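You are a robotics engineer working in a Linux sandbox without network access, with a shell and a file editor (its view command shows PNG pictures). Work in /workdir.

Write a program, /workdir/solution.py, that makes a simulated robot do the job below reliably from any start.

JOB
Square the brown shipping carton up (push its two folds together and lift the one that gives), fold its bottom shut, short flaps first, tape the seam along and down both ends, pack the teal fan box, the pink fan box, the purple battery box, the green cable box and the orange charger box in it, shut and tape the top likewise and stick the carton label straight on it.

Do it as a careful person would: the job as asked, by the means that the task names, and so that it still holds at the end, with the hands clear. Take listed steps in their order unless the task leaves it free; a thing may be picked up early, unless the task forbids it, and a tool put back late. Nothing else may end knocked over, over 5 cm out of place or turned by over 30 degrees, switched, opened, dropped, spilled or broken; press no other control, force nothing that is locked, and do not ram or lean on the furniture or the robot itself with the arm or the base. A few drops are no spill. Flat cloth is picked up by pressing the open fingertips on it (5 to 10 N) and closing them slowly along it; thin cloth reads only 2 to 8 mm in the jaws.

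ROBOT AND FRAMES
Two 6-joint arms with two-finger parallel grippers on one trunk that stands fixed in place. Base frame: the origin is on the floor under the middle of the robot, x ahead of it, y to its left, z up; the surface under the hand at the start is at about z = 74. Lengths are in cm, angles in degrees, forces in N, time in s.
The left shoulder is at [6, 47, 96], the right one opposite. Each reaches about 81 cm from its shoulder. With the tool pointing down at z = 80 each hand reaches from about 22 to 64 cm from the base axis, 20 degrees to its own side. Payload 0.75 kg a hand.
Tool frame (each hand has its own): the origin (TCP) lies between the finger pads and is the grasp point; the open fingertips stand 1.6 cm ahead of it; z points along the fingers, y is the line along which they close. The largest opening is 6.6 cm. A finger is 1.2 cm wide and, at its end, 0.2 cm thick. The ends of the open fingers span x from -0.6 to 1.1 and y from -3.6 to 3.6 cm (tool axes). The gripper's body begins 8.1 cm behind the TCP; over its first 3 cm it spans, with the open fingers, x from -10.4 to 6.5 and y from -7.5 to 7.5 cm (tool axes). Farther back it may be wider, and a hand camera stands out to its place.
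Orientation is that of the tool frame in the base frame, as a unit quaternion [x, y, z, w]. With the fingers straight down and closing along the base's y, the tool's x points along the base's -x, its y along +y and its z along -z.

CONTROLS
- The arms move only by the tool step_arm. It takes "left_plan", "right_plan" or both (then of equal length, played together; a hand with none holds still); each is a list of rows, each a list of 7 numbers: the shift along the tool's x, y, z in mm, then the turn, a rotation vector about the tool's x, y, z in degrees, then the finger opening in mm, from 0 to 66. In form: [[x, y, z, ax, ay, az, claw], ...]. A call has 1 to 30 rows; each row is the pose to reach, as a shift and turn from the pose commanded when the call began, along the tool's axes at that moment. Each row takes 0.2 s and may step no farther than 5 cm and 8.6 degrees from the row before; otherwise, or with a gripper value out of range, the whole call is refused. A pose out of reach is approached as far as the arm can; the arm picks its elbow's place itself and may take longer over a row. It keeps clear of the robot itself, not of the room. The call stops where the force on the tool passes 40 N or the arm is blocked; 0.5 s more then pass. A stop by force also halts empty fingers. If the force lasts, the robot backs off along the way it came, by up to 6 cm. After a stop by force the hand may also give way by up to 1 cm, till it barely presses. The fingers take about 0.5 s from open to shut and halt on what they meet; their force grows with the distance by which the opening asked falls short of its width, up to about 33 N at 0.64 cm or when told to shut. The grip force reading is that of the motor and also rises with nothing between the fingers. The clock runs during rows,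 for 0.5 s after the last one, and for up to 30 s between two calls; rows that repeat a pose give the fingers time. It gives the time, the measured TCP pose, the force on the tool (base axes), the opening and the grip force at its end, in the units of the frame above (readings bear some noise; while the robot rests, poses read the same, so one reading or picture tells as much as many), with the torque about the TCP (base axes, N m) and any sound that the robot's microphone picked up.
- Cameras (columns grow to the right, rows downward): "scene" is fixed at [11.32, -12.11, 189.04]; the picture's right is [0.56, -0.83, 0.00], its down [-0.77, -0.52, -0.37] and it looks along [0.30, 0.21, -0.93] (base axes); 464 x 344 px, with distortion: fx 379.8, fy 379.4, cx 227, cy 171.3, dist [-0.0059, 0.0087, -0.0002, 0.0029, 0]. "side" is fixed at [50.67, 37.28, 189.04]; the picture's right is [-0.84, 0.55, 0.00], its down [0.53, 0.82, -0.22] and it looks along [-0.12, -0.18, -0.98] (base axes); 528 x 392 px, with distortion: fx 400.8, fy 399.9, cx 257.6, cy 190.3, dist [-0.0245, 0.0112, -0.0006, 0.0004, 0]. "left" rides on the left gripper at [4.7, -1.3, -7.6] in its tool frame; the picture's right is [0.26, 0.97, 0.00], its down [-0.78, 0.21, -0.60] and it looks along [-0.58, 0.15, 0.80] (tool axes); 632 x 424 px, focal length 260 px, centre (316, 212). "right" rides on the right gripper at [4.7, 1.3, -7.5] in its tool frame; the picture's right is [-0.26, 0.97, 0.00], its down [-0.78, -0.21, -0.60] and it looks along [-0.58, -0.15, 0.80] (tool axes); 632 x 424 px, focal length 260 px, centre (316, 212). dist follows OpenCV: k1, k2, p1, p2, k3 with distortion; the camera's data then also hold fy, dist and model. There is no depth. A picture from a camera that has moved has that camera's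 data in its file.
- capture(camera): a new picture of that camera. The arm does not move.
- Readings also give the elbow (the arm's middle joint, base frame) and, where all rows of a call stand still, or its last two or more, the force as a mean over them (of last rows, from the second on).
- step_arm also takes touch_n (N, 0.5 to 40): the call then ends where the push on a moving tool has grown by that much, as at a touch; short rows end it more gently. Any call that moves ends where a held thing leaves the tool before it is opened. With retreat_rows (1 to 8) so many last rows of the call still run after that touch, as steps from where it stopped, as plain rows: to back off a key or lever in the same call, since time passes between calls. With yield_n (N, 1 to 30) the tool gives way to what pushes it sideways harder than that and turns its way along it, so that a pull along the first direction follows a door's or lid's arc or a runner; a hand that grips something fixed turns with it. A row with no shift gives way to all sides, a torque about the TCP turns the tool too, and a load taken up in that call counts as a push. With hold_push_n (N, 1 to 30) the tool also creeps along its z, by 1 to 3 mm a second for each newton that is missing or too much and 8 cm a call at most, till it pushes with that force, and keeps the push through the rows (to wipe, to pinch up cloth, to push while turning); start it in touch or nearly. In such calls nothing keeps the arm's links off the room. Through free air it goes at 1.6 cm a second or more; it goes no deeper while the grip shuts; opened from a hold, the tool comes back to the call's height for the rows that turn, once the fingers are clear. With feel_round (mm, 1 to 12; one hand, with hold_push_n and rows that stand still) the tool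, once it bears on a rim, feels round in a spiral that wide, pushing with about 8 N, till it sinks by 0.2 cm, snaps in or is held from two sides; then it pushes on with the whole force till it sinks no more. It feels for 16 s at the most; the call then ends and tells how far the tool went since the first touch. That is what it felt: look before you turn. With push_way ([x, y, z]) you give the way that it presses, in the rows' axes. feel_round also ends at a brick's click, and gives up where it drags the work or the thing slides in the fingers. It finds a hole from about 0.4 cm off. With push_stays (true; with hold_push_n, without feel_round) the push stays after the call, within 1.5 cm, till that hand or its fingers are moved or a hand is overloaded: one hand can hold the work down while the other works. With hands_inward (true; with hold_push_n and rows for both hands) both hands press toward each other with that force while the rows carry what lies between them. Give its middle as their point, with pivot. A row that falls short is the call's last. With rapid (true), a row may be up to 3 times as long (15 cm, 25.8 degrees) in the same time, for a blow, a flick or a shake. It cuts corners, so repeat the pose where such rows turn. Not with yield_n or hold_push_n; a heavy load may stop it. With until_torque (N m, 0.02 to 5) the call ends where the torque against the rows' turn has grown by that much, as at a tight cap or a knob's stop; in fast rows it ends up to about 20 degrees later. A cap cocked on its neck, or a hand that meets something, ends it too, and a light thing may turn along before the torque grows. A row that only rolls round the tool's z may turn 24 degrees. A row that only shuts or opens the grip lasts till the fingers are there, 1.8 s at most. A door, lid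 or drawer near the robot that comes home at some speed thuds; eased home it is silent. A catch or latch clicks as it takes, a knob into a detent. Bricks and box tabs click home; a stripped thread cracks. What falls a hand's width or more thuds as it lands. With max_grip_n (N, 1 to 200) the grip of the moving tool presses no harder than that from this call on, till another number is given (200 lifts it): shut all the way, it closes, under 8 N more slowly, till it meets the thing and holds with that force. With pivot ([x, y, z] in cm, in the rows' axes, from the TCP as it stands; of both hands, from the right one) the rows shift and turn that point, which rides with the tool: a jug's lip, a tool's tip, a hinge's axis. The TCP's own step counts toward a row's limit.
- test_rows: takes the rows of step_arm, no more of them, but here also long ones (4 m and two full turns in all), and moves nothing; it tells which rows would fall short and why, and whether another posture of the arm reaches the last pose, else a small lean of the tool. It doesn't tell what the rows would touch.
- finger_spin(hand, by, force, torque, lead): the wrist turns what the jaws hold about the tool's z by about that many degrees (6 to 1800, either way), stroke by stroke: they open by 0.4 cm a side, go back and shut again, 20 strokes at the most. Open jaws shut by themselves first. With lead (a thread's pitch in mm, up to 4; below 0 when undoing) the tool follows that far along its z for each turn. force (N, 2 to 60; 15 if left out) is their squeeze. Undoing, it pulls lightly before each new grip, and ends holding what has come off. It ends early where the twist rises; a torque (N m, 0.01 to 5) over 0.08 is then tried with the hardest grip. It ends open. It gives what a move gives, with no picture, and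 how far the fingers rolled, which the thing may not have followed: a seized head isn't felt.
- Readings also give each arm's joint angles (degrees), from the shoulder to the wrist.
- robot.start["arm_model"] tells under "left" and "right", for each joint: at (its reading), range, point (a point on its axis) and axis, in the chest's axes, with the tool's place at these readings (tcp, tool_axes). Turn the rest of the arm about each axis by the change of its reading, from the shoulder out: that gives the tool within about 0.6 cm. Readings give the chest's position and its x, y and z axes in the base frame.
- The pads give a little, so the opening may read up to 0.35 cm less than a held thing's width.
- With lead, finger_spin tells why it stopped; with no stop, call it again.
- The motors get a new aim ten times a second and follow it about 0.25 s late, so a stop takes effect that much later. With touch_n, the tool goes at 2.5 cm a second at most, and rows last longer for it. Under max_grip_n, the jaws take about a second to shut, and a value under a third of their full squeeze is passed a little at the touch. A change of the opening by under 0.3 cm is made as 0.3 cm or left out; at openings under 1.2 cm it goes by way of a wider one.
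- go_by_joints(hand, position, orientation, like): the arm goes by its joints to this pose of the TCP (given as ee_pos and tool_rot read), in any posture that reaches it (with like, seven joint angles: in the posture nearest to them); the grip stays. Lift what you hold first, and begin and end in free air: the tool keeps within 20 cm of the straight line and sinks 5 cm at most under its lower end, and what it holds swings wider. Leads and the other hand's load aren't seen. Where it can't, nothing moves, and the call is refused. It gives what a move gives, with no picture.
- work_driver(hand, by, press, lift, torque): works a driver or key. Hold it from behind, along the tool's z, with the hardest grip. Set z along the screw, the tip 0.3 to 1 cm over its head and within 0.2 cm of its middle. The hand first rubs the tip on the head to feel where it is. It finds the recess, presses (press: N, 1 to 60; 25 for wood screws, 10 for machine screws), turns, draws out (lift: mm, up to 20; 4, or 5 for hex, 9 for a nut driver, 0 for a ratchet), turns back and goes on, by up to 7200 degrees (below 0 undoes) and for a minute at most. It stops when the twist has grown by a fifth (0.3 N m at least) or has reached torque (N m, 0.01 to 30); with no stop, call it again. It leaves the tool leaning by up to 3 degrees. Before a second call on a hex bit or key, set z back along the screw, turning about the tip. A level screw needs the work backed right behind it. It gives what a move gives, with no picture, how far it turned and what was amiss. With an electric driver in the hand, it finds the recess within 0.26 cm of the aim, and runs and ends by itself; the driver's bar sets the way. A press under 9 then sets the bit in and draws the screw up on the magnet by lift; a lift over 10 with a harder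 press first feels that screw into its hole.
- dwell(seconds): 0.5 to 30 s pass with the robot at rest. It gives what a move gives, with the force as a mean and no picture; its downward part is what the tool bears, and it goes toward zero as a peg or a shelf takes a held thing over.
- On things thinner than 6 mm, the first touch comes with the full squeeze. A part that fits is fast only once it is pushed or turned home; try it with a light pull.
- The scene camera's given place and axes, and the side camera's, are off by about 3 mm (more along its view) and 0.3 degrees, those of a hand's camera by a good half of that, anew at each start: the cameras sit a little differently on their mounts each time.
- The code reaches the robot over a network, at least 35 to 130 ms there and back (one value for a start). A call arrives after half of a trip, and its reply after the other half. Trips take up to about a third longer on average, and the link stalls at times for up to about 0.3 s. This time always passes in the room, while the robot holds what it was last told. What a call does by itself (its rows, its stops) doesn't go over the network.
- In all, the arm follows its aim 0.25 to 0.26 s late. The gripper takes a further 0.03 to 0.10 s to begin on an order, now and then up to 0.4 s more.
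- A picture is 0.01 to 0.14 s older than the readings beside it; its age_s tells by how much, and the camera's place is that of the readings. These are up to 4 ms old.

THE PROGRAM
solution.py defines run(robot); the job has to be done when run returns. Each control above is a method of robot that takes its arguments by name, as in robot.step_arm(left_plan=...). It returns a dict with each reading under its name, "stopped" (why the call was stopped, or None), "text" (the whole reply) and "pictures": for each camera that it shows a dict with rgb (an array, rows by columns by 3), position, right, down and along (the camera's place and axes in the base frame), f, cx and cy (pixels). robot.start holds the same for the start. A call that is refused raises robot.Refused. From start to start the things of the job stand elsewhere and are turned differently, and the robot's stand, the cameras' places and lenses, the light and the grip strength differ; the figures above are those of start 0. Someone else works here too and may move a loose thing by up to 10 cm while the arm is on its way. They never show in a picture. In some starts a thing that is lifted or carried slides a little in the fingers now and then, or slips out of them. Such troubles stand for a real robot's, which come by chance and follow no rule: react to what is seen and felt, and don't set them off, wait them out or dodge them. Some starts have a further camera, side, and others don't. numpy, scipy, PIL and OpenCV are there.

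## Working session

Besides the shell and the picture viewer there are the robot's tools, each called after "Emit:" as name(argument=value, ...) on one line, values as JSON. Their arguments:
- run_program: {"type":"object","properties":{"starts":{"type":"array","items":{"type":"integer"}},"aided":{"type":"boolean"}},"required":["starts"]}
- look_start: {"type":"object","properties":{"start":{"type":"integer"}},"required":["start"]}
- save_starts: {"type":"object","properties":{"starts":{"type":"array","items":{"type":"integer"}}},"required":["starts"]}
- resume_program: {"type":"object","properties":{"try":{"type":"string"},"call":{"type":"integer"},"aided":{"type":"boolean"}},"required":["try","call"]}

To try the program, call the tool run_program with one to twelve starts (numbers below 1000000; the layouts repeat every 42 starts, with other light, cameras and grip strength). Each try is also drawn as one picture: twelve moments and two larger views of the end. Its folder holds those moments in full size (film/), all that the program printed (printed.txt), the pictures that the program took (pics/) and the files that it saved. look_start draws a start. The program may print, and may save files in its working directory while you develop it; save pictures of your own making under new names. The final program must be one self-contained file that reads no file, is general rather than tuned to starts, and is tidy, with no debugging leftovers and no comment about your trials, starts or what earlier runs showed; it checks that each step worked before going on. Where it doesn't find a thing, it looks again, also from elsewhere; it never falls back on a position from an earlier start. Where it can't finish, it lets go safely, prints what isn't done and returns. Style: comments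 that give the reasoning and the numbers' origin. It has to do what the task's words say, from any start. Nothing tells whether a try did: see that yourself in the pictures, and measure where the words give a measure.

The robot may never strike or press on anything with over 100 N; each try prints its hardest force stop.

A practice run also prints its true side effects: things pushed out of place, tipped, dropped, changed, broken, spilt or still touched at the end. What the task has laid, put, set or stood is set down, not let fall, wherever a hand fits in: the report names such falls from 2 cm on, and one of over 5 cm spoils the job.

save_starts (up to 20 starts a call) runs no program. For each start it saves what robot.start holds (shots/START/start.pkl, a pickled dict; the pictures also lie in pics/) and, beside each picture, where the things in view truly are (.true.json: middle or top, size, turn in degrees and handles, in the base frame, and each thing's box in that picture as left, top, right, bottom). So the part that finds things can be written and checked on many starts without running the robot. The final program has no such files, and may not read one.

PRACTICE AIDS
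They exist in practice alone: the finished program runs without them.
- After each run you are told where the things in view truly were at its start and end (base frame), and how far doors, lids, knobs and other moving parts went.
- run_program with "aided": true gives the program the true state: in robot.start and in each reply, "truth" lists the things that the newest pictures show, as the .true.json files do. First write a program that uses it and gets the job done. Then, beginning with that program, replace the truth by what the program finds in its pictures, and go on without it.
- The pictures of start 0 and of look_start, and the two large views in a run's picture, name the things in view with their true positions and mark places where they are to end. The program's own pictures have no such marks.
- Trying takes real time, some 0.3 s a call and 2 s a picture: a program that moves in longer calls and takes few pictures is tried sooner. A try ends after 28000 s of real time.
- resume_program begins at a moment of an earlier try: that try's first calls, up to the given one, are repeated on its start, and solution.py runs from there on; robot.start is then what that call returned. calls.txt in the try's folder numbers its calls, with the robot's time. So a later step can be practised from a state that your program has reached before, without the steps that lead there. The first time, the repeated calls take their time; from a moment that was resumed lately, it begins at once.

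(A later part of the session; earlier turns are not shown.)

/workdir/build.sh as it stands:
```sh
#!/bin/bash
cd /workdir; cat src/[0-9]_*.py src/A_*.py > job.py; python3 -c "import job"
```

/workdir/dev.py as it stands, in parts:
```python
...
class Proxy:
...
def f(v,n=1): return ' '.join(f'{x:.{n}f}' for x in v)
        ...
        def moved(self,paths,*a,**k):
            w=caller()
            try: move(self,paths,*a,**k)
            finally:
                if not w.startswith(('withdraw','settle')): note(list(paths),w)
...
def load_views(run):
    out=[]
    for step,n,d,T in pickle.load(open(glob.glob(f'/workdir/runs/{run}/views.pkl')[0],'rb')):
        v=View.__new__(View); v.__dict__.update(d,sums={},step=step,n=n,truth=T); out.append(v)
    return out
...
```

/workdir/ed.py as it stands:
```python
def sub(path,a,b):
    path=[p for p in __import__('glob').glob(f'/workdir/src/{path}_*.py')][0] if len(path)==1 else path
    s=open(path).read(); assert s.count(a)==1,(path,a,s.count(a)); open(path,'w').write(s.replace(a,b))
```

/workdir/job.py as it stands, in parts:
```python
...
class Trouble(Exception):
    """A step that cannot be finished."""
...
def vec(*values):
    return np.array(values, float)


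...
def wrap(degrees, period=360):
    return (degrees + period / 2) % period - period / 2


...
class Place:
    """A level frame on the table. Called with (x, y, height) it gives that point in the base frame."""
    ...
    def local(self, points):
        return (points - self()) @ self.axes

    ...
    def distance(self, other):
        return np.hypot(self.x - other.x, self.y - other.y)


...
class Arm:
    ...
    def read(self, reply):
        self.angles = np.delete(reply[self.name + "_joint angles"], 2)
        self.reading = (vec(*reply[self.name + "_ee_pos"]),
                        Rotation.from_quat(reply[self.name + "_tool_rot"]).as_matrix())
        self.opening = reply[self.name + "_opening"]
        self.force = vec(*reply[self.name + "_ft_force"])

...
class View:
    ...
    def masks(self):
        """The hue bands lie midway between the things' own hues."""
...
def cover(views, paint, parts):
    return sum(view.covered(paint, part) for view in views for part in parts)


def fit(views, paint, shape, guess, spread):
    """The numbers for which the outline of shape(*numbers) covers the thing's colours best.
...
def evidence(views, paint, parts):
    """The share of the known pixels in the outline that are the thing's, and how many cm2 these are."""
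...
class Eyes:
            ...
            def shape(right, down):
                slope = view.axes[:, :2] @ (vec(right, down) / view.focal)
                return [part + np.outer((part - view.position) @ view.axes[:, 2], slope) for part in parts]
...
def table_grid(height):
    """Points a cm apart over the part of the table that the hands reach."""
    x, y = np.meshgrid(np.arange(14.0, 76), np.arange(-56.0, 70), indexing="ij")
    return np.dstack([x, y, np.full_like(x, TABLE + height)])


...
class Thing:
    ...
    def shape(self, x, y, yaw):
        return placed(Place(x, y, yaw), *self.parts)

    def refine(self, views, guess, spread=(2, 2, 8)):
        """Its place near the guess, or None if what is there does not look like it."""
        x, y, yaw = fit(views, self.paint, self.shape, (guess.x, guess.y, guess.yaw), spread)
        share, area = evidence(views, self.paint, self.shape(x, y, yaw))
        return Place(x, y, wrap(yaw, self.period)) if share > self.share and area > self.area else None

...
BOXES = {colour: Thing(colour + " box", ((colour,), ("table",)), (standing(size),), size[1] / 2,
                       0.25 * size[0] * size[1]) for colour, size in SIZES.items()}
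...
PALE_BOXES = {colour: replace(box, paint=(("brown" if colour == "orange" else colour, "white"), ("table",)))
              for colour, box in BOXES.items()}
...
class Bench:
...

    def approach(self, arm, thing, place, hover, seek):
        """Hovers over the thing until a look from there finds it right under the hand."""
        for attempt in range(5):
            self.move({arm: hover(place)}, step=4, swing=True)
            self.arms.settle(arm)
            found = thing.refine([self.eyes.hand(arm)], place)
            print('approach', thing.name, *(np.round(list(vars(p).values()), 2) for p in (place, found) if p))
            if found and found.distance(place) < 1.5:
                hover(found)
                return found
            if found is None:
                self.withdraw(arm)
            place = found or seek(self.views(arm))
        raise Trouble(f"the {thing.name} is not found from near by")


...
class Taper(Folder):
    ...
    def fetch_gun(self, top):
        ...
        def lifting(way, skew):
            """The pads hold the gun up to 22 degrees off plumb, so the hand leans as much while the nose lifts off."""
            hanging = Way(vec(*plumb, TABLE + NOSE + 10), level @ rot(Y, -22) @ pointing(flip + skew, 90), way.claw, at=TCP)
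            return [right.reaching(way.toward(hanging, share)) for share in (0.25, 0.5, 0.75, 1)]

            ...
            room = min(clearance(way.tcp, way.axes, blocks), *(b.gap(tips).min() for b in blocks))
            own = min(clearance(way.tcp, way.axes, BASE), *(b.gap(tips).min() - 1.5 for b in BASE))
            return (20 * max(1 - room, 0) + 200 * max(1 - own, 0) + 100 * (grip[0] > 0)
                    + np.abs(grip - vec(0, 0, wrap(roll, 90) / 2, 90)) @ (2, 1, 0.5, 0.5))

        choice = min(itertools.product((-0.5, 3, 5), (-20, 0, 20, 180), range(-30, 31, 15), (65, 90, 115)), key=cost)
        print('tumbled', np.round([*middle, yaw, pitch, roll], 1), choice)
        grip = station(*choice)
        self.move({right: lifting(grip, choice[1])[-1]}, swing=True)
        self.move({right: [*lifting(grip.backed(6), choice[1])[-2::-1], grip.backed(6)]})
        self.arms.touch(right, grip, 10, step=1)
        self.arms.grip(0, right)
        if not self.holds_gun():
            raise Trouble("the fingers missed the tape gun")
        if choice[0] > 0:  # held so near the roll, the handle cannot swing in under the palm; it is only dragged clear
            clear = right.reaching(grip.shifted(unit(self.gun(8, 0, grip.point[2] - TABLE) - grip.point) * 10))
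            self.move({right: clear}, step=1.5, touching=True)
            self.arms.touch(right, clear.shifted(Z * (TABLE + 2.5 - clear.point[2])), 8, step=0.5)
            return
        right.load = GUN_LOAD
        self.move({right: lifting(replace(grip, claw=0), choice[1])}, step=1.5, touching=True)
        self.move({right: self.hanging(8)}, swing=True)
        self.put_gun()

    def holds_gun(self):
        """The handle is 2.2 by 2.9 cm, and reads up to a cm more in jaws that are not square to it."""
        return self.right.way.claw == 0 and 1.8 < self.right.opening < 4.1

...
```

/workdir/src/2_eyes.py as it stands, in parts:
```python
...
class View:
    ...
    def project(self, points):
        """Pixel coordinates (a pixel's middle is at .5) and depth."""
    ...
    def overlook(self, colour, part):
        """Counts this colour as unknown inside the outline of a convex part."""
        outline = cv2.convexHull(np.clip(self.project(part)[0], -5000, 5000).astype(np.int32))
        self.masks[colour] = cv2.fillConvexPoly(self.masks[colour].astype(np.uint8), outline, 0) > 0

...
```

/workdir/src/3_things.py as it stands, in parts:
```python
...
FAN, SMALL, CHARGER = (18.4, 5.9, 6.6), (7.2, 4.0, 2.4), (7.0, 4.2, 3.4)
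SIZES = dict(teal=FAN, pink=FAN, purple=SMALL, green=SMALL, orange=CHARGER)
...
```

View /workdir/tmp/m.png

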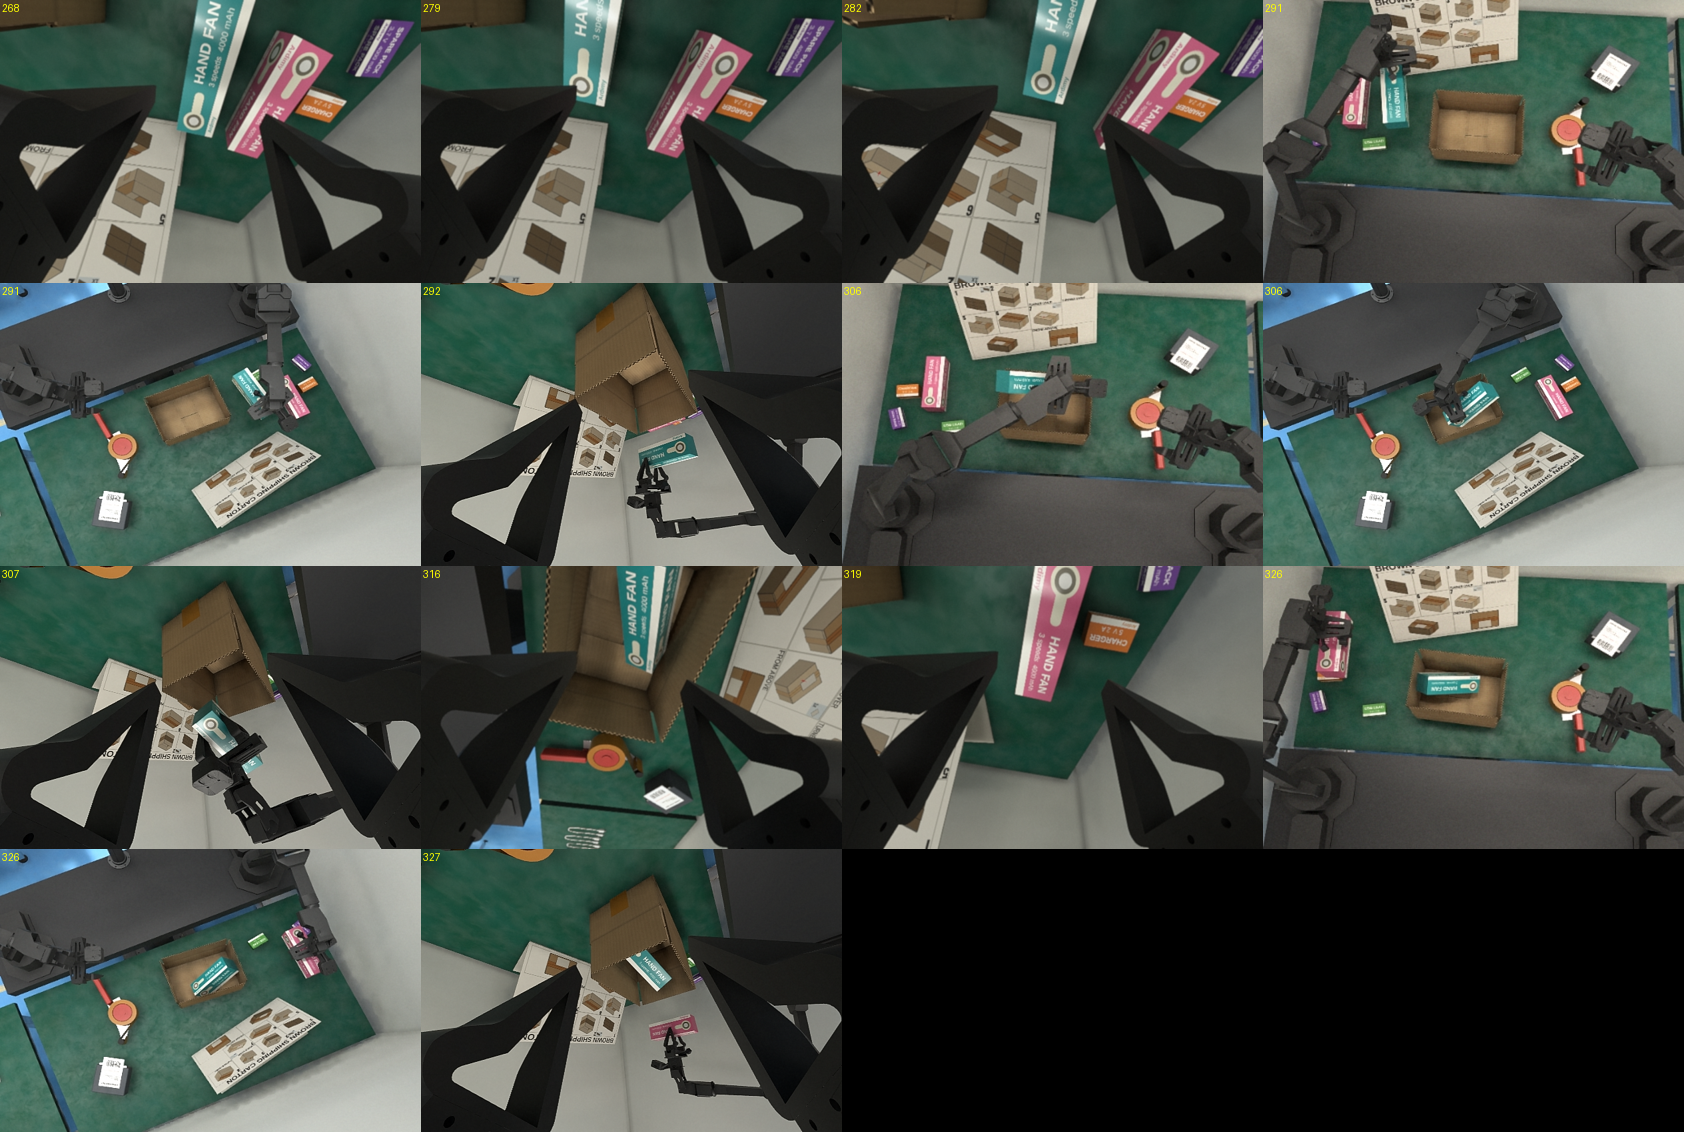

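```bash
cd /workdir; cat src/3_things.py; sed -n 55,156p src/2_eyes.py
```

```text
# ---------------------------------------------------------------------------------------------
# The things. Sizes are measured on them; each has its own frame, with heights above the table.
# ---------------------------------------------------------------------------------------------

def table_grid(height):
    """Points a cm apart over the part of the table that the hands reach."""
    x, y = np.meshgrid(np.arange(14.0, 76), np.arange(-56.0, 70), indexing="ij")
    return np.dstack([x, y, np.full_like(x, TABLE + height)])


@dataclass(frozen=True)
class Thing:
    name: str
    paint: tuple        # its colours, and those that show where it is not
    parts: tuple        # its coloured parts, each a convex cloud of points
    patch: float        # half the width of the first part, by which it is sought
    area: float         # cm2 of its colours that a clear view shows at least
    period: float = 180
    share: float = 0.75  # of the outline that has its colours at least

    def shape(self, x, y, yaw):
        return placed(Place(x, y, yaw), *self.parts)

    def refine(self, views, guess, spread=(2, 2, 8)):
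        """Its place near the guess, or None if what is there does not look like it."""
        x, y, yaw = fit(views, self.paint, self.shape, (guess.x, guess.y, guess.yaw), spread)
        share, area = evidence(views, self.paint, self.shape(x, y, yaw))
        return Place(x, y, wrap(yaw, self.period)) if share > self.share and area > self.area else None

    def search(self, views, allowed=lambda points: True):
        """Its place anywhere on the table. Steep views count most, as low ones smear it along their line."""
        middle = self.parts[0].mean(0)
        grid = table_grid(middle[2])
        seen = sum(view.sample(view.mask(*self.paint[0]), grid) * view.axes[2, 2] ** 2 for view in views)
        spots = cv2.GaussianBlur(seen, (0, 0), self.patch) - cv2.GaussianBlur(seen, (0, 0), 2 * self.patch)
        spots *= allowed(grid)
        for _ in range(3):
            spot = grid[np.unravel_index(spots.argmax(), spots.shape)]
            guesses = [Place(*spot[:2], yaw).moved(*-middle[:2]) for yaw in np.arange(0, self.period, 6)]
            guess = max(guesses, key=lambda place: cover(views, self.paint, placed(place, *self.parts)))
            place = self.refine(views, guess, (1 + self.patch, 1 + self.patch, 15))
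            if place:
                return place
            spots[np.linalg.norm(grid - spot, axis=2) < 2 * self.patch] = 0
        return None


def standing(size):
    return block(vec(*size), (0, 0, size[2] / 2))


FAN, SMALL, CHARGER = (18.4, 5.9, 6.6), (7.2, 4.0, 2.4), (7.0, 4.2, 3.4)
SIZES = dict(teal=FAN, pink=FAN, purple=SMALL, green=SMALL, orange=CHARGER)
BOXES = {colour: Thing(colour + " box", ((colour,), ("table",)), (standing(size),), size[1] / 2,
                       0.25 * size[0] * size[1]) for colour, size in SIZES.items()}

# From near by, over the dark table, a hand camera overexposes them, the orange one to a pale brown.
PALE_BOXES = {colour: replace(box, paint=(("brown" if colour == "orange" else colour, "white"), ("table",)))
              for colour, box in BOXES.items()}

CARD = ("brown",), ("table", "white")
FLAT = 28.4, 42.7, 1.1
FLAT_CARTON = Thing("flat carton", CARD, (standing(FLAT),), 10, 400)

# The tape gun lies on its side, x from the handle to the nose; its roll's hub and its handle are red.
GUN = Thing("tape gun", (("red",), ("table", "brown", "white")),
            (disc(3.7, (3.63, 0.85, 5.3)), block(vec(13.0, 2.15, 2.85), (-8.85, -1.8, 2.85))), 3, 35, 360)

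# Its whole outline, for when it has fallen: handle, roll and the tape that runs to the nose.
GUN_PAINT = ("red", "brown"), ("table",)
GUN_PARTS = (GUN.parts[1], np.r_[disc(5.6, (3.6, 0.85, 0.5)), disc(5.6, (3.6, 0.85, 5.3))],
             block(vec(5.7, 4, 4.8), (12.5, -3.6, 2.9)))


def tumbled_gun(x, y, z, yaw, pitch, roll):
    """With the middle of its handle at this point, or as near to it as lets the gun rest on the table."""
    axes = rot(Z, yaw) @ rot(Y, pitch) @ rot(X, roll)
    parts = [(part - GUN_PARTS[0].mean(0)) @ axes.T for part in GUN_PARTS]
    resting = TABLE - np.vstack(parts)[:, 2].min()
    return [part + (x, y, np.clip(z, resting, resting + 1)) for part in parts]


LABEL_SIZE, LABEL_HEIGHT = vec(11.4, 7.6, 0), 7.5
LABEL = Thing("label", (("white",), ("table", "dark")), (block(LABEL_SIZE, (0, 0, LABEL_HEIGHT)),), 3, 40)

# The squared carton, x across it and y along its seams: half its outer size, and its panels.
WIDE, LONG, WALL, FLAP = 9.35, 12.9, 10.1, 9.15
BOARD = 0.35  # the card's thickness; the folds lie in its inner face
BOTTOM, TOP = 19.4, 10.4  # height of the shut bottom while it stands on its top flaps, and of the shut top
OVER_FLAPS = BOARD + WALL + FLAP + 2.5


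def upper_edge(side, angle):
    """Of the carton lying open toward the robot, its end walls at `angle` to the table (90 is square)."""
    across = 2 * (WIDE - BOARD)
    return vec(0, side * (LONG - BOARD + BOARD * sin(angle)) - across * cos(angle), 2 * BOARD + across * sin(angle))


def tube(x, y, yaw, angle):
    section = [vec(0, LONG, 0), vec(0, -LONG, 0), upper_edge(1, angle), upper_edge(-1, angle)]
    return placed(Place(x, y, yaw), np.array([p + X * k * (WALL / 2 + FLAP) for p in section for k in (-1, 0, 1)]))


def carton(height, share=0.75):
    """The square carton with an outline this high, as its flaps stand."""
    return Thing("carton", CARD, (standing((2 * WIDE, 2 * LONG, height)),), 8, 200, share=share)


def creased(top):
    """With only its long flaps standing."""
    flaps = (block(vec(BOARD, 2 * LONG, FLAP), (side * WIDE, 0, top + FLAP / 2 - BOARD)) for side in (-1, 1))
    return replace(carton(top, 0.5), parts=(*carton(top).parts, *flaps))


HEADSTAND, OPEN_CARTON = carton(WALL + 2 * FLAP, 0.4), carton(BOARD + WALL + FLAP, 0.5)


@dataclass(frozen=True)
class Block:
    """Something to keep clear of."""
    place: Place
    size: tuple

    def gap(self, points):
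        beyond = np.abs(self.place.local(points)) - vec(*self.size) * (0.5, 0.5, 1)
        return np.linalg.norm(np.maximum(beyond, 0), axis=-1) + np.minimum(beyond.max(-1), 0)


def gun_blocks(gun):
    """Handle, roll (as an eight-pointed star within its circle's reach) and nose."""
    return [Block(gun.moved(-8.0, -1.2), (14.8, 3.4, 4.3)), Block(gun.moved(12.5, -3.6), (5.7, 5.2, 5.6)),
            *(Block(gun.moved(3.63, 0.85, a), (10.9, 4.5, 5.8)) for a in (0, 45, 90, 135))]


def feeder_block(label):
    return Block(label.moved(2.6), (11.8, 12.0, LABEL_HEIGHT))


# The robot's own base plate and the arms' pedestals on it, with the margin that the robot keeps from them.
BASE = [Block(Place(0, 0), (35, 160, 9.7)), *(Block(Place(0, y), (35, 28, 14)) for y in (-47, 47))]
# The hand behind its fingers, in the tool's axes: their rail, the camera, the bracket opposite it, the wrist.
HAND_BODY = np.r_[block(vec(3.6, 15, 2.5), (0, 0, -9.35)), block(vec(2.3, 5, 2.2), (5.35, 0, -8.5)),
                  block(vec(4.9, 5.2, 4), (-7.95, 0, -11.5)), block(vec(6, 7, 6), (0, 0, -HAND))]


def clearance(tcp, axes, blocks):
    return min(b.gap(tcp + HAND_BODY @ axes.T).min() for b in blocks)

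    @cached_property
    def hsv(self):
        return cv2.split(cv2.cvtColor(cv2.GaussianBlur((self.rgb / self.white).astype(np.float32), (0, 0), 0.6),
                                      cv2.COLOR_RGB2HSV))

    @cached_property
    def masks(self):
        """The hue bands lie midway between the things' own hues."""
        hue, saturation, value = self.hsv
        coloured = (saturation > 0.24) & (saturation * value > 0.06)
        # The teal box is only some 20 degrees off the table's hue, so that is taken from the picture.
        teal = np.median(np.r_[hue[coloured & (hue > 140) & (hue < 175)], [163] * 500]) + 9
        bands = dict(red=(352, 373), brown=(13, 55), green=(65, 138), table=(138, teal), teal=(teal, 200),
                     purple=(245, 300), pink=(300, 352))
        masks = {name: coloured & ((hue - a) % 360 < b - a) for name, (a, b) in bands.items()}
        return dict(masks, orange=masks["brown"] & (hue < 29) & (saturation > 0.44), white=~coloured & (value > 0.62),
                    dark=~coloured & (value <= 0.62), none=np.zeros_like(coloured))

    def mask(self, *colours):
        return np.any([self.masks[colour] for colour in colours], axis=0)

    def overlook(self, colour, part):
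        """Counts this colour as unknown inside the outline of a convex part."""
        outline = cv2.convexHull(np.clip(self.project(part)[0], -5000, 5000).astype(np.int32))
        self.masks[colour] = cv2.fillConvexPoly(self.masks[colour].astype(np.uint8), outline, 0) > 0

    @property
    def tan(self):
        """How deep a brown each pixel is: about 0.4 on the card and 0.7 on the tape."""
        return self.hsv[1] * self.masks["brown"]

    @property
    def shade(self):
        return -np.log(self.hsv[2] + 0.02)

    def band(self, image, points, across, width):
        """How far `across` from these points a band of this width stands out in the image, and by how much."""
        offsets, count = np.arange(-160, 161) / 20, int(width * 20)
        profile = self.sample(image, points[:, None] + offsets[:, None] * across).mean(0)
        inner, outer = (np.convolve(profile, np.ones(k), "same") for k in (count + 1, count + 17))
        contrast = (inner / (count + 1) - (outer - inner) / 16) * (np.abs(offsets) < 4)
        return offsets[contrast.argmax()], contrast.max()

    def votes(self, paint):
        """+1 on the thing's colours, -1 on those that it cannot have, 0 on what may hide it."""
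        return self.mask(*paint[0]).astype(np.float32) - self.mask(*paint[1])

    def covered(self, paint, part):
        """The sum of the votes inside the outline of a convex part, to a fraction of a pixel."""
        if paint not in self.sums:
            self.sums[paint] = np.pad(np.cumsum(self.votes(paint), axis=1), ((0, 0), (1, 1)))
        sums = self.sums[paint]
        pixels, depth = self.project(part)
        if (depth > 2).sum() < 3:
            return 0.0
        a = cv2.convexHull(pixels[depth > 2].astype(np.float32))[:, 0].astype(float)
        b = np.roll(a, 1, axis=0)
        y = np.arange(max(0, np.ceil(a[:, 1].min() * 2 - 0.5)), min(len(sums) * 2, a[:, 1].max() * 2 - 0.5)) / 2 + 0.25
        share = (y[:, None] - a[:, 1]) / (b[:, 1] - a[:, 1] + 1e-9)
        x, crosses = a[:, 0] + share * (b[:, 0] - a[:, 0]), (share >= 0) & (share <= 1)
        ends = np.clip([np.where(crosses, x, 1e4).min(1), np.where(crosses, x, -1e4).max(1)], 0, sums.shape[1] - 2)
        row, column = y.astype(int), ends.astype(int)
        at_ends = sums[row, column] + (ends - column) * (sums[row, column + 1] - sums[row, column])
        return float((at_ends[1] - at_ends[0]).sum() / 2)


def cover(views, paint, parts):
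    return sum(view.covered(paint, part) for view in views for part in parts)


def fit(views, paint, shape, guess, spread):
    """The numbers for which the outline of shape(*numbers) covers the thing's colours best.

    `spread` is how far each number may be from its guess: a coarse scan of that range keeps the
    simplex search that follows off a neighbour's edge.
    """
    guess, spread = vec(*guess), vec(*spread)

    def cost(scaled):
        return 1e-3 * scaled @ scaled - cover(views, paint, shape(*(guess + scaled * spread)))

    best = np.zeros(len(guess))
    for width in (1.0, 0.4):
        for axis in np.eye(len(guess)):
            best = min((best + axis * k for k in np.linspace(-width, width, 9)), key=cost)
    for size in (0.2, 0.05):
        best = minimize(cost, best, method="Nelder-Mead", options=dict(
            initial_simplex=np.vstack([best, best + size * np.eye(len(guess))]), xatol=0.004, fatol=1e9)).x
    return guess + best * spread


def evidence(views, paint, parts):
    """The share of the known pixels in the outline that are the thing's, and how many cm2 these are."""
    good = bad = area = 0.0
    for view in views:
        own = sum(view.covered((paint[0], ("none",)), part) for part in parts)
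        good, bad = good + own, bad - sum(view.covered((("none",), paint[1]), part) for part in parts)
        area = max(area, own * (np.linalg.norm(parts[0].mean(0) - view.position) / view.focal[0]) ** 2)
    return good / max(good + bad, 1), area
```

```bash
cd /workdir; sed -n 25,54p src/2_eyes.py; cat > tmp/t39.py <<'E'
import sys; sys.path.insert(0,'/workdir')
import dev,builtins
from dev import *
P=builtins.print
J=pickle.load(open('runs/159_start39/ck8.pkl','rb')); P(J.far)
V=load_views('159_start39')
grid=table_grid(0)
leaf=grid[(grid[...,0]>J.far-1.5)&(np.abs(grid[...,1]-5)<25)]
for v in V:
    if v.n in (268,279,282):
        for g in (Place(47.3,32.6,8.6),Place(49.7,27.5,9.1),Place(44.1,26.5,9)):
            P(v.n,'before',PALE_BOXES['teal'].refine([v],g))
        v.sums={}
        px,d=v.project(leaf); v.overlook('white',leaf[d>2])
        for g in (Place(47.3,32.6,8.6),Place(49.7,27.5,9.1),Place(44.1,26.5,9)):
            P(v.n,'after',PALE_BOXES['teal'].refine([v],g))
E
python3 tmp/t39.py
```

```text
class View:
    """A picture with its camera's pose, and its pixels sorted by colour."""

    def __init__(self, picture, white):
        self.rgb = picture["rgb"]
        self.position = vec(*picture["position"])
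        self.axes = np.column_stack([picture["right"], picture["down"], picture["along"]])
        self.focal = vec(picture["f"], picture.get("fy", picture["f"]))
        self.centre = vec(picture["cx"], picture["cy"])
        self.lens = picture.get("dist", np.zeros(5))
        self.white = white
        self.sums = {}

    def project(self, points):
        """Pixel coordinates (a pixel's middle is at .5) and depth."""
        local = (points - self.position) @ self.axes
        x, y = (local[:, :2] / np.maximum(local[:, 2:], 0.1)).T
        k1, k2, p1, p2, k3 = self.lens
        r = np.minimum(x * x + y * y, 1.5)
        scale = 1 + r * (k1 + r * (k2 + r * k3))
        bent = np.column_stack([x * scale + 2 * p1 * x * y + p2 * (r + 2 * x * x),
                                y * scale + p1 * (r + 2 * y * y) + 2 * p2 * x * y])
        return bent * self.focal + self.centre, local[:, 2]

    def sample(self, image, points):
        """The image's values at these points (rows by columns by 3); 0 where they are out of view."""
        pixels, depth = self.project(points.reshape(-1, 3))
        pixels[depth < 2] = -10
        pixels = (np.clip(pixels, -10, 2000) - 0.5).astype(np.float32).reshape(*points.shape[:2], 2)
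        return cv2.remap(image.astype(np.float32), pixels, None, cv2.INTER_LINEAR)
64.0
268 before Place(x=np.float64(47.310459415447376), y=np.float64(32.59920832153035), yaw=np.float64(8.564560807467757))
268 before Place(x=np.float64(47.3090149555338), y=np.float64(32.59995685407906), yaw=np.float64(8.579556333666304))
268 before Place(x=np.float64(47.3103871860154), y=np.float64(32.59840882980373), yaw=np.float64(8.56660055461964))
268 after Place(x=np.float64(47.310459415447376), y=np.float64(32.59920832153035), yaw=np.float64(8.564560807467757))
268 after Place(x=np.float64(47.31172562993153), y=np.float64(32.59814488219682), yaw=np.float64(8.558561688277194))
268 after Place(x=np.float64(47.3103871860154), y=np.float64(32.59840882980373), yaw=np.float64(8.56660055461964))
279 before Place(x=np.float64(49.71386036831982), y=np.float64(27.45566002138829), yaw=np.float64(9.055859006022189))
279 before Place(x=np.float64(49.71519534638634), y=np.float64(27.455931147435933), yaw=np.float64(9.058460512787818))
279 before Place(x=np.float64(43.877471990238305), y=np.float64(26.524184831151068), yaw=np.float64(9.257754398867547))
279 after Place(x=np.float64(49.56747826747586), y=np.float64(27.42454245504325), yaw=np.float64(8.972349803720263))
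279 after Place(x=np.float64(49.56766490626041), y=np.float64(27.42517600729025), yaw=np.float64(8.983357933111364))
279 after Place(x=np.float64(43.877471990238305), y=np.float64(26.524184831151068), yaw=np.float64(9.257754398867547))
282 before Place(x=np.float64(50.07704141269124), y=np.float64(27.649241816526683), yaw=np.float64(9.093015020953374))
282 before Place(x=np.float64(50.07833091131462), y=np.float64(27.64997148565298), yaw=np.float64(9.108558308246785))
282 before Place(x=np.float64(43.84832971039595), y=np.float64(26.65677048640085), yaw=np.float64(8.666290539962219))
282 after Place(x=np.float64(49.95061990771194), y=np.float64(27.637895760004632), yaw=np.float64(9.149305808986341))
282 after Place(x=np.float64(49.95612823937544), y=np.float64(27.642006279493792), yaw=np.float64(9.181238472857615))
282 after Place(x=np.float64(43.84832971039595), y=np.float64(26.65677048640085), yaw=np.float64(8.666290539962219))
```

```bash
cd /workdir; python3 - <<'E'
from ed import sub
sub('3','''    share: float = 0.75  # of the outline that has its colours at least
''','''    share: float = 0.75  # of the outline that has its colours at least
    plain: "Thing" = None  # the same with fewer colours; it keeps the fit off a neighbour that has the others
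''')
sub('3','''        x, y, yaw = fit(views, self.paint, self.shape, (guess.x, guess.y, guess.yaw), spread)
        share, area = evidence(views, self.paint, self.shape(x, y, yaw))
        return Place(x, y, wrap(yaw, self.period)) if share > self.share and area > self.area else None
''','''        rough = self.plain and self.plain.refine(views, guess, spread)
        x, y, yaw = fit(views, self.paint, self.shape, vars(rough or guess).values(), spread)
        share, area = evidence(views, self.paint, self.shape(x, y, yaw))
        place = Place(x, y, wrap(yaw, self.period))
        return place if share > self.share and area > self.area and place.distance(rough or place) < 1.5 else rough
''')
sub('3','''paint=(("brown" if colour == "orange" else colour, "white"), ("table",)))
''','''paint=(("brown" if colour == "orange" else colour, "white"), ("table",)), plain=box)
''')
sub('7','''        if not self.holds_gun():
            raise Trouble("the fingers missed the tape gun")
        if choice[0] > 0:  # held so near the roll, the handle cannot swing in under the palm; it is only dragged clear
''','''        grip = replace(grip, claw=0)
        if right.opening < 1:
            raise Trouble("the fingers missed the tape gun")
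        if choice[0] > 0 or not self.holds_gun():  # held at the roll, it cannot swing in under the palm; it is dragged clear
''')
sub('7','lifting(replace(grip, claw=0), choice[1])','lifting(grip, choice[1])')
E
./build.sh; cat > tmp/tpick.py <<'E'
import sys; sys.path.insert(0,'/workdir')
import dev,builtins,re
from dev import *
from multiprocessing import Pool
P=builtins.print
def one(run):
    out=[]
    V=load_views(run)
    L=open(f'runs/{run}/all.txt').read().split('\n')
    ap=[int(l[1:].split()[0]) for l in L if 'approach' in l and ' L ' in l]
    cols={8:'teal',9:'pink',11:'purple',12:'green',13:'orange'}
    for n in ap:
        c=[v for v in V if n<v.n<=n+4 and v.rgb.shape[1]==632]
        if not c or c[0].step not in cols: continue
        v=c[0]; col=cols[v.step]
        t=[x for x in v.truth if x['name'].startswith(col)]
        if not t: continue
        T=Place(*t[0]['centre'][:2],t[0]['yaw']); g=T.moved(0.7,0.5,3)
        old=replace(PALE_BOXES[col],plain=None).refine([v],g); new=PALE_BOXES[col].refine([v],g); st=BOXES[col].refine([v],g)
        e=lambda p: 'None' if p is None else f(T.local(p())[:2],2)+f' {wrap(p.yaw-T.yaw,180):.1f}'
        if old is None or new is None or old.distance(new)>0.1 or T.distance(new)>0.7: out.append(f'{run} {v.n} {col} old {e(old)} | new {e(new)} | strict {e(st)}')
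        else: out.append('')
    return out
runs=[r.split('/')[-1] for r in sorted(glob.glob('runs/159_*'))]
with Pool(4) as p: R=sum(p.map(one,runs),[])
P(len(R)); P('\n'.join(r for r in R if r))
E
nproc; time python3 tmp/tpick.py; python3 tmp/t39.py | head -12
```

```text
2
59
159_start31 259 teal old 0.65 -0.42 -0.8 | new 0.65 -0.42 -0.9 | strict 0.65 -0.30 -0.4
159_start31 282 pink old 0.54 -0.54 -0.2 | new 0.54 -0.54 -0.2 | strict 0.52 -0.38 0.4
159_start31 331 green old -0.53 0.63 -0.3 | new -0.53 0.63 -0.2 | strict -0.53 0.72 -0.7
159_start31 362 orange old 0.08 -0.84 0.5 | new 0.08 -0.84 0.5 | strict 0.02 -0.76 -0.7
159_start33 262 teal old 0.72 0.08 -0.5 | new 0.72 0.08 -0.5 | strict 0.70 0.18 -0.1
159_start33 283 pink old 0.79 0.07 -0.2 | new 0.79 0.07 -0.2 | strict 0.78 0.22 0.4
159_start34 252 teal old 1.06 0.02 -0.0 | new 1.06 0.02 -0.0 | strict 1.06 0.16 0.7
159_start34 262 teal old 1.06 0.02 -0.1 | new 1.06 0.02 -0.1 | strict 1.07 0.14 0.6
159_start34 283 pink old -0.16 -0.86 -0.1 | new -0.16 -0.86 -0.0 | strict -0.18 -0.74 0.4
159_start34 308 purple old 0.79 -0.02 0.8 | new 0.79 -0.02 0.8 | strict 0.79 0.10 -0.3
159_start34 328 green old -0.37 0.73 -0.2 | new -0.36 0.73 -0.2 | strict -0.37 0.87 0.2
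159_start34 350 orange old -0.30 0.74 0.4 | new -0.30 0.74 0.4 | strict None
159_start40 285 teal old -0.82 0.23 0.1 | new -0.82 0.23 0.1 | strict -0.82 0.39 0.7
159_start40 306 pink old -0.87 0.28 -0.0 | new -0.87 0.27 -0.0 | strict -0.87 0.42 0.5
159_start40 332 purple old 0.81 0.32 0.3 | new 0.81 0.32 0.3 | strict 0.81 0.39 0.8
159_start40 353 green old 0.61 0.60 -0.3 | new 0.61 0.60 -0.3 | strict 0.61 0.71 -0.2
159_start40 376 orange old 0.69 0.67 -0.9 | new 0.69 0.67 -0.8 | strict 0.66 0.73 -0.3
64.0
268 before Place(x=np.float64(47.312913682740835), y=np.float64(32.598944258275665), yaw=np.float64(8.555422624416522))
268 before Place(x=np.float64(47.31347791161253), y=np.float64(32.59803901397919), yaw=np.float64(8.558337345591326))
268 before Place(x=np.float64(47.311162928507144), y=np.float64(32.599112430410166), yaw=np.float64(8.578964106928055))
268 after Place(x=np.float64(47.312913682740835), y=np.float64(32.598944258275665), yaw=np.float64(8.555422624416522))
268 after Place(x=np.float64(47.31347791161253), y=np.float64(32.59803901397919), yaw=np.float64(8.558337345591326))
268 after Place(x=np.float64(47.311162928507144), y=np.float64(32.599112430410166), yaw=np.float64(8.578964106928055))
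279 before Place(x=np.float64(49.71699456809002), y=np.float64(27.456451716373287), yaw=np.float64(9.05677470932335))
279 before Place(x=np.float64(49.718300645974054), y=np.float64(27.458600190320823), yaw=np.float64(9.070606218661283))
279 before Place(x=np.float64(43.878009460114626), y=np.float64(26.524568020244665), yaw=np.float64(9.262532188024522))
279 after Place(x=np.float64(49.56657666876579), y=np.float64(27.425969308928885), yaw=np.float64(8.98388782388706))
279 after Place(x=np.float64(49.56200864151408), y=np.float64(27.42456757571742), yaw=np.float64(8.98574037659165))
real	0m5.716s
user	0m8.831s
sys	0m1.822s
```

```bash
cd /workdir; cat > tmp/t39b.py <<'E'
import sys; sys.path.insert(0,'/workdir')
import dev,builtins
from dev import *
P=builtins.print
V=load_views('159_start39'); W=Image.new('RGB',(1264,848)); j=0
for v in V:
    if v.n in (279,282):
        for g in (Place(47.3,32.6,8.6),Place(49.7,27.5,9.1),Place(44.1,26.5,9)):
            P(v.n,BOXES['teal'].refine([v],g), fit([v],BOXES['teal'].paint,BOXES['teal'].shape,(g.x,g.y,g.yaw),(2,2,8)))
        for x in range(42,52): P(x,[round(cover([v],T['teal'].paint,T['teal'].shape(x,26.5+(x-44)*.16,9))) for T in (BOXES,PALE_BOXES)])
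        m=np.zeros((424,632,3),np.uint8); m[v.masks['teal']]=(0,200,255); m[v.masks['table']]=(0,100,0); m[v.masks['white']]=255
        W.paste(Image.fromarray(v.rgb),(0,j*424)); W.paste(Image.fromarray(m),(632,j*424)); j+=1
W.save('tmp/m.png')
E
python3 tmp/t39b.py
```

```text
279 Place(x=np.float64(49.703111477087184), y=np.float64(27.417346421863577), yaw=np.float64(8.637193488982064)) [49.7 27.4  8.6]
279 Place(x=np.float64(49.70018208086598), y=np.float64(27.41731289968021), yaw=np.float64(8.646161476375397)) [49.7 27.4  8.6]
279 Place(x=np.float64(43.869579891128595), y=np.float64(26.52303375392546), yaw=np.float64(9.026274673183735)) [43.9 26.5  9. ]
42 [4859, 10306]
43 [4991, 10753]
44 [5204, 11083]
45 [4820, 10717]
46 [4419, 10324]
47 [4195, 10197]
48 [4181, 10585]
49 [4174, 10990]
50 [4144, 11173]
51 [4064, 10635]
282 Place(x=np.float64(49.939575705597186), y=np.float64(27.524815321387077), yaw=np.float64(9.443923741384936)) [49.9 27.5  9.4]
282 Place(x=np.float64(49.9542077197387), y=np.float64(27.52720225525025), yaw=np.float64(9.444314506532066)) [50.  27.5  9.4]
282 Place(x=np.float64(43.86450953644479), y=np.float64(26.516755186217004), yaw=np.float64(9.356428117189495)) [43.9 26.5  9.4]
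42 [5169, 9629]
43 [5437, 10236]
44 [5794, 10683]
45 [5217, 10109]
46 [4678, 9573]
47 [4235, 9138]
48 [4234, 9561]
49 [4236, 10012]
50 [4239, 10403]
51 [3899, 10031]
```

View /workdir/tmp/m.png

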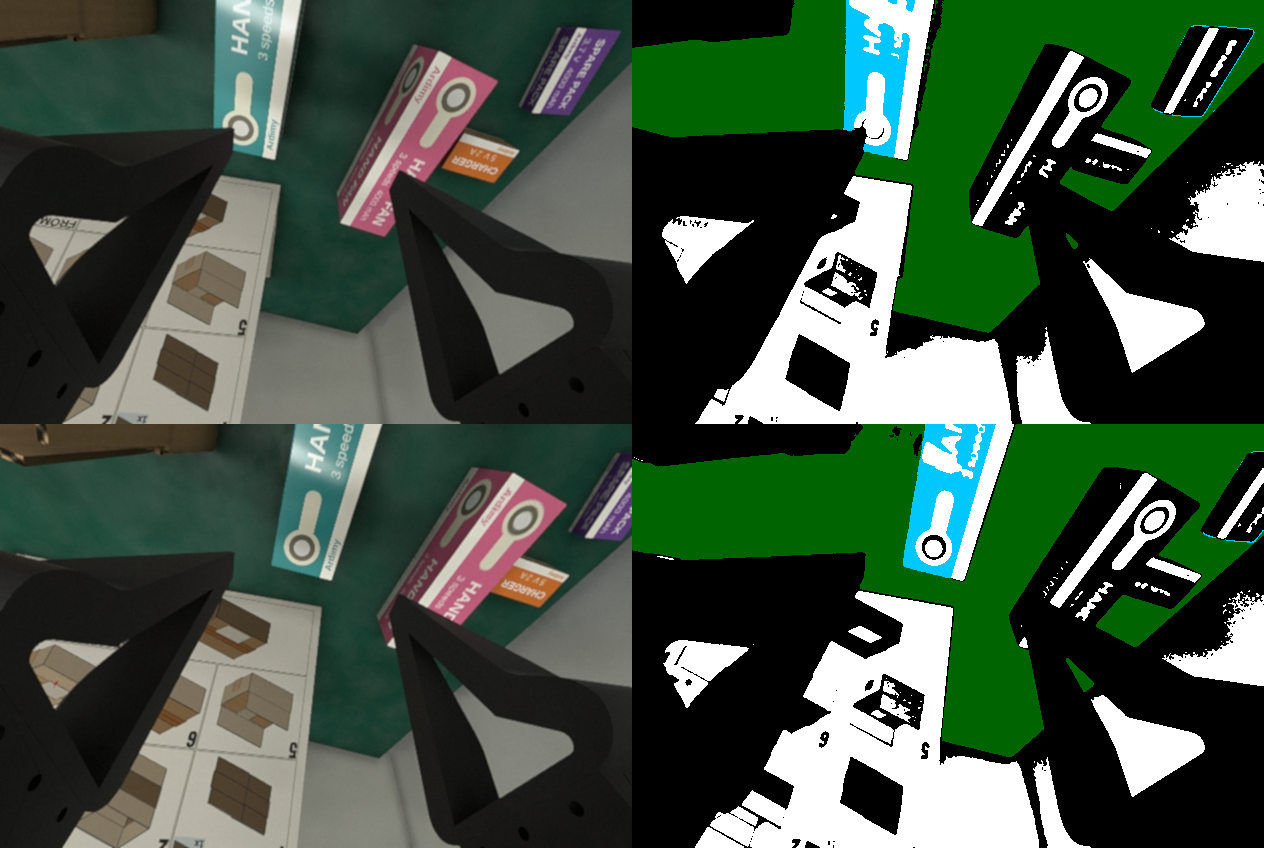

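```bash
cd /workdir; python3 - <<'E'
from ed import sub
sub('3','self.plain.refine(views, guess, spread)','self.plain.refine(views, guess, 3 * vec(*spread))')
sub('3','''# From near by, over the dark table, a hand camera overexposes them, the orange one to a pale brown.
PALE_BOXES = {colour: replace(box, paint=(("brown" if colour == "orange" else colour, "white"), ("table",)), plain=box)
              for colour, box in BOXES.items()}''','''# From near by, over the dark table, a hand camera overexposes them, the orange one to a pale brown.
# A fan box then reaches out of the picture, so that the white leaflet could pass for one of its ends.
PALE_BOXES = {colour: replace(box, paint=(("brown" if colour == "orange" else colour, "white"), ("table",)),
                              plain=box if SIZES[colour] == FAN else None) for colour, box in BOXES.items()}''')
E
./build.sh; python3 tmp/t39.py | grep before; python3 tmp/tpick.py | awk '{print}' | head -30; sed -n '/^def tube/,$p' src/3_things.py >/dev/null; cat src/9_label.py
```

```text
268 before Place(x=np.float64(47.310798489689425), y=np.float64(32.60082588201685), yaw=np.float64(8.58111579005886))
268 before Place(x=np.float64(47.312022857124134), y=np.float64(32.60100650115492), yaw=np.float64(8.575133163716544))
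268 before Place(x=np.float64(47.31195195753366), y=np.float64(32.60083006712554), yaw=np.float64(8.57699791260336))
279 before Place(x=np.float64(49.714706752793184), y=np.float64(27.456523688346948), yaw=np.float64(9.063322255333674))
279 before Place(x=np.float64(49.718485526220874), y=np.float64(27.459600839628397), yaw=np.float64(9.081331237235247))
279 before Place(x=np.float64(43.876844817383045), y=np.float64(26.52394123072279), yaw=np.float64(9.258306166586294))
282 before Place(x=np.float64(50.074508994126674), y=np.float64(27.64770683747427), yaw=np.float64(9.076767380225533))
282 before Place(x=np.float64(50.07671230507466), y=np.float64(27.646853929883324), yaw=np.float64(9.087969287510958))
282 before Place(x=np.float64(43.85166243776268), y=np.float64(26.65826519607296), yaw=np.float64(8.652025566274759))
59
159_start31 259 teal old 0.65 -0.42 -0.8 | new 0.65 -0.41 -0.8 | strict 0.65 -0.30 -0.4
159_start31 282 pink old 0.54 -0.54 -0.2 | new 0.53 -0.54 -0.2 | strict 0.52 -0.38 0.4
159_start31 331 green old -0.53 0.63 -0.3 | new -0.53 0.63 -0.3 | strict -0.53 0.72 -0.7
159_start31 362 orange old 0.08 -0.84 0.5 | new 0.08 -0.84 0.5 | strict 0.02 -0.76 -0.7
159_start33 262 teal old 0.72 0.08 -0.5 | new 0.72 0.08 -0.5 | strict 0.70 0.18 -0.1
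159_start33 283 pink old 0.79 0.07 -0.2 | new 0.79 0.07 -0.2 | strict 0.78 0.22 0.4
159_start34 252 teal old 1.06 0.02 -0.0 | new 1.06 0.02 -0.0 | strict 1.06 0.16 0.7
159_start34 262 teal old 1.06 0.02 -0.1 | new 1.06 0.02 -0.1 | strict 1.07 0.14 0.6
159_start34 283 pink old -0.16 -0.86 -0.1 | new -0.16 -0.86 -0.1 | strict -0.18 -0.74 0.4
159_start34 308 purple old 0.79 -0.02 0.8 | new 0.79 -0.02 0.8 | strict 0.79 0.10 -0.3
159_start34 328 green old -0.37 0.73 -0.2 | new -0.37 0.73 -0.2 | strict -0.37 0.87 0.2
159_start34 350 orange old -0.30 0.74 0.4 | new -0.30 0.74 0.4 | strict None
159_start40 285 teal old -0.82 0.23 0.1 | new -0.82 0.23 0.1 | strict -0.82 0.39 0.7
159_start40 306 pink old -0.87 0.28 -0.0 | new -0.87 0.27 -0.0 | strict -0.87 0.42 0.5
159_start40 332 purple old 0.81 0.32 0.3 | new 0.81 0.32 0.3 | strict 0.81 0.39 0.8
159_start40 353 green old 0.61 0.60 -0.3 | new 0.61 0.60 -0.3 | strict 0.61 0.71 -0.2
159_start40 376 orange old 0.69 0.67 -0.9 | new 0.69 0.67 -0.9 | strict 0.66 0.73 -0.3


# ---------------------------------------------------------------------------------------------
# The label
# ---------------------------------------------------------------------------------------------

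HELD = LABEL_SIZE[0] / 2 - 1.6  # from its middle to the fingertips, within the 2.4 cm that overhang the feeder
LABEL_ASIDE = 4.6  # from the seam to its middle: the leaflet shows it centred on a long flap
STUCK_LABEL = replace(LABEL, paint=(("white",), ("table", "brown")), parts=(block(LABEL_SIZE, (0, 0, TOP)),))


class Labeller(Packer):

    def take_label(self):
        """Pinches its free end, as level as the tape gun and the robot's base plate allow, and peels it off."""
        right = self.right

        def hover(label):
            self.label = label
            return right.reaching(looking(label(0, 0, LABEL_HEIGHT), label.axes @ DOWN, 24))

        def station(dip, claw, back=0.0, height=0.0):
            return Way(self.label(-HELD - back, 0, LABEL_HEIGHT + height), self.label.axes @ pointing(0, dip, 90), claw,
                       cocked=True)

        def cost(dip):
            way = station(dip, 3, 3)
            if any(right.solve(station(dip, 3, back, height), spare=2) is None for back, height in ((0, 0), (3, 8))):
                return np.inf
            return dip + 30 * max(1 - clearance(way.tcp, way.axes, BASE + gun_blocks(self.gun)), 0)

        self.approach(right, LABEL, self.label, hover, self.seek_label)
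        dip = min(range(25, 56, 5), key=cost)
        self.move({right: station(dip, 3, 3, 8)}, swing=True)
        self.move({right: station(dip, 3, 3)}, step=2)
        self.arms.settle(right, within=0.12)
        # The hand rises as it shuts, or the upper fingertip would come down on the feeder's edge.
        self.move({right: [station(dip, 3), station(dip, 1.8, 0, 0.3), station(dip, 0, 0, 0.9)]}, step=1, hold=4, touching=True)
        self.move({right: [station(dip, 0, 0.5, 2), station(dip, 0, 3, 6)]}, step=0.7)
        self.move({right: station(25, 0, 5, 14)}, step=1.5)

    def over_flap(self, height, back=0.0, claw=0.0):
        """The label's held end over its place. At a dip of 25 degrees the lower finger lies almost flat."""
        twist = rot(Y, self.twist)
        return Way(self.carton(LABEL_ASIDE, -HELD - back, TOP + height), self.carton.axes @ pointing(90, 25, 90) @ twist.T,
                   claw, cocked=True)

    def aim_label(self):
        """Holds the label over the carton and turns it straight; tells whether there is one in the fingers."""
        def shape(along, across, twist, droop):
            axes = self.carton.axes @ rot(Z, 90) @ rot(Y, droop) @ rot(Z, twist)
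            return [self.right.here().point + (block(LABEL_SIZE) + (HELD + along, across, 0)) @ axes.T]

        self.twist = 0.0
        self.move({self.right: self.over_flap(9),
                   self.left: looking(self.carton(LABEL_ASIDE, 0, TOP + 5), pointing(-90, 70), 22)}, swing=True)
        for _ in range(3):
            self.arms.settle(self.right)
            views = [self.eyes.hand(self.left)]
            numbers = fit(views, STUCK_LABEL.paint, shape, (0, 0, 0, 39), (1, 1.5, 20, 5))
            share, area = evidence(views, STUCK_LABEL.paint, shape(*numbers))
            print('label', np.round(numbers, 1), share, area)
            if share < 0.7 or area < 40:
                return False
            if abs(numbers[2]) < 2:
                break
            self.twist += numbers[2]
            self.move({self.right: self.over_flap(9)})
        return True

    def lay_label(self):
        """The free end goes down first. The left hand holds it there while the right one draws away, then smooths it."""
        left, right = self.both

        def pressing(y, height, claw, down=0.0):
            return Way(self.carton(LABEL_ASIDE, y, TOP + height), self.carton.axes @ pointing(-90, 65), claw, -down * Z)

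        for _ in range(3):
            self.take_label()
            if self.aim_label():
                break
            self.withdraw(*self.both)
        else:
            raise Trouble("the label does not come off its feeder")
        self.move({right: self.over_flap(0.6)}, step=0.8, touching=True)
        self.move({left: pressing(3, 4, 4)}, swing=True)
        self.move({left: pressing(3, 0, 4, 8)}, step=1)
        self.move({right: [self.over_flap(1, 0, 1), self.over_flap(1, 1.5, 1), self.over_flap(1.2, 4, 1),
                           self.over_flap(8, 8, 1)]}, step=0.7)
        self.withdraw(right)
        for claw in (0.8, 3.2, 5.6):
            for end in (-5.1, 5.1):
                self.move({left: [replace(left.way.shifted(1.2 * Z), push=0 * Z), pressing(-end / 4, 1.2, claw),
                                  pressing(-end / 4, 0, claw, 7), pressing(end, 0, claw, 7)]}, step=0.8)
        self.move({left: pressing(5, 5, OPEN)})

    def label_skew(self):
        """How far the label on the carton is turned from its edges; None if there is none on it."""
        views = self.find_carton(carton(TOP), *self.both)
        aim = self.carton.moved(LABEL_ASIDE, 0, 90)
        label = STUCK_LABEL.refine(views, aim)
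        print('stuck', label and (self.carton.local(label()), wrap(label.yaw - self.carton.yaw - 90, 180)))
        return abs(wrap(label.yaw - aim.yaw, 180)) if label and label.distance(aim) < 6 else None

    def stick_label(self):
        if self.label_skew() is None:
            self.lay_label()
        skew = self.label_skew()
        if skew is None or skew > 6:
            raise Trouble("no label lies straight on the carton")
```

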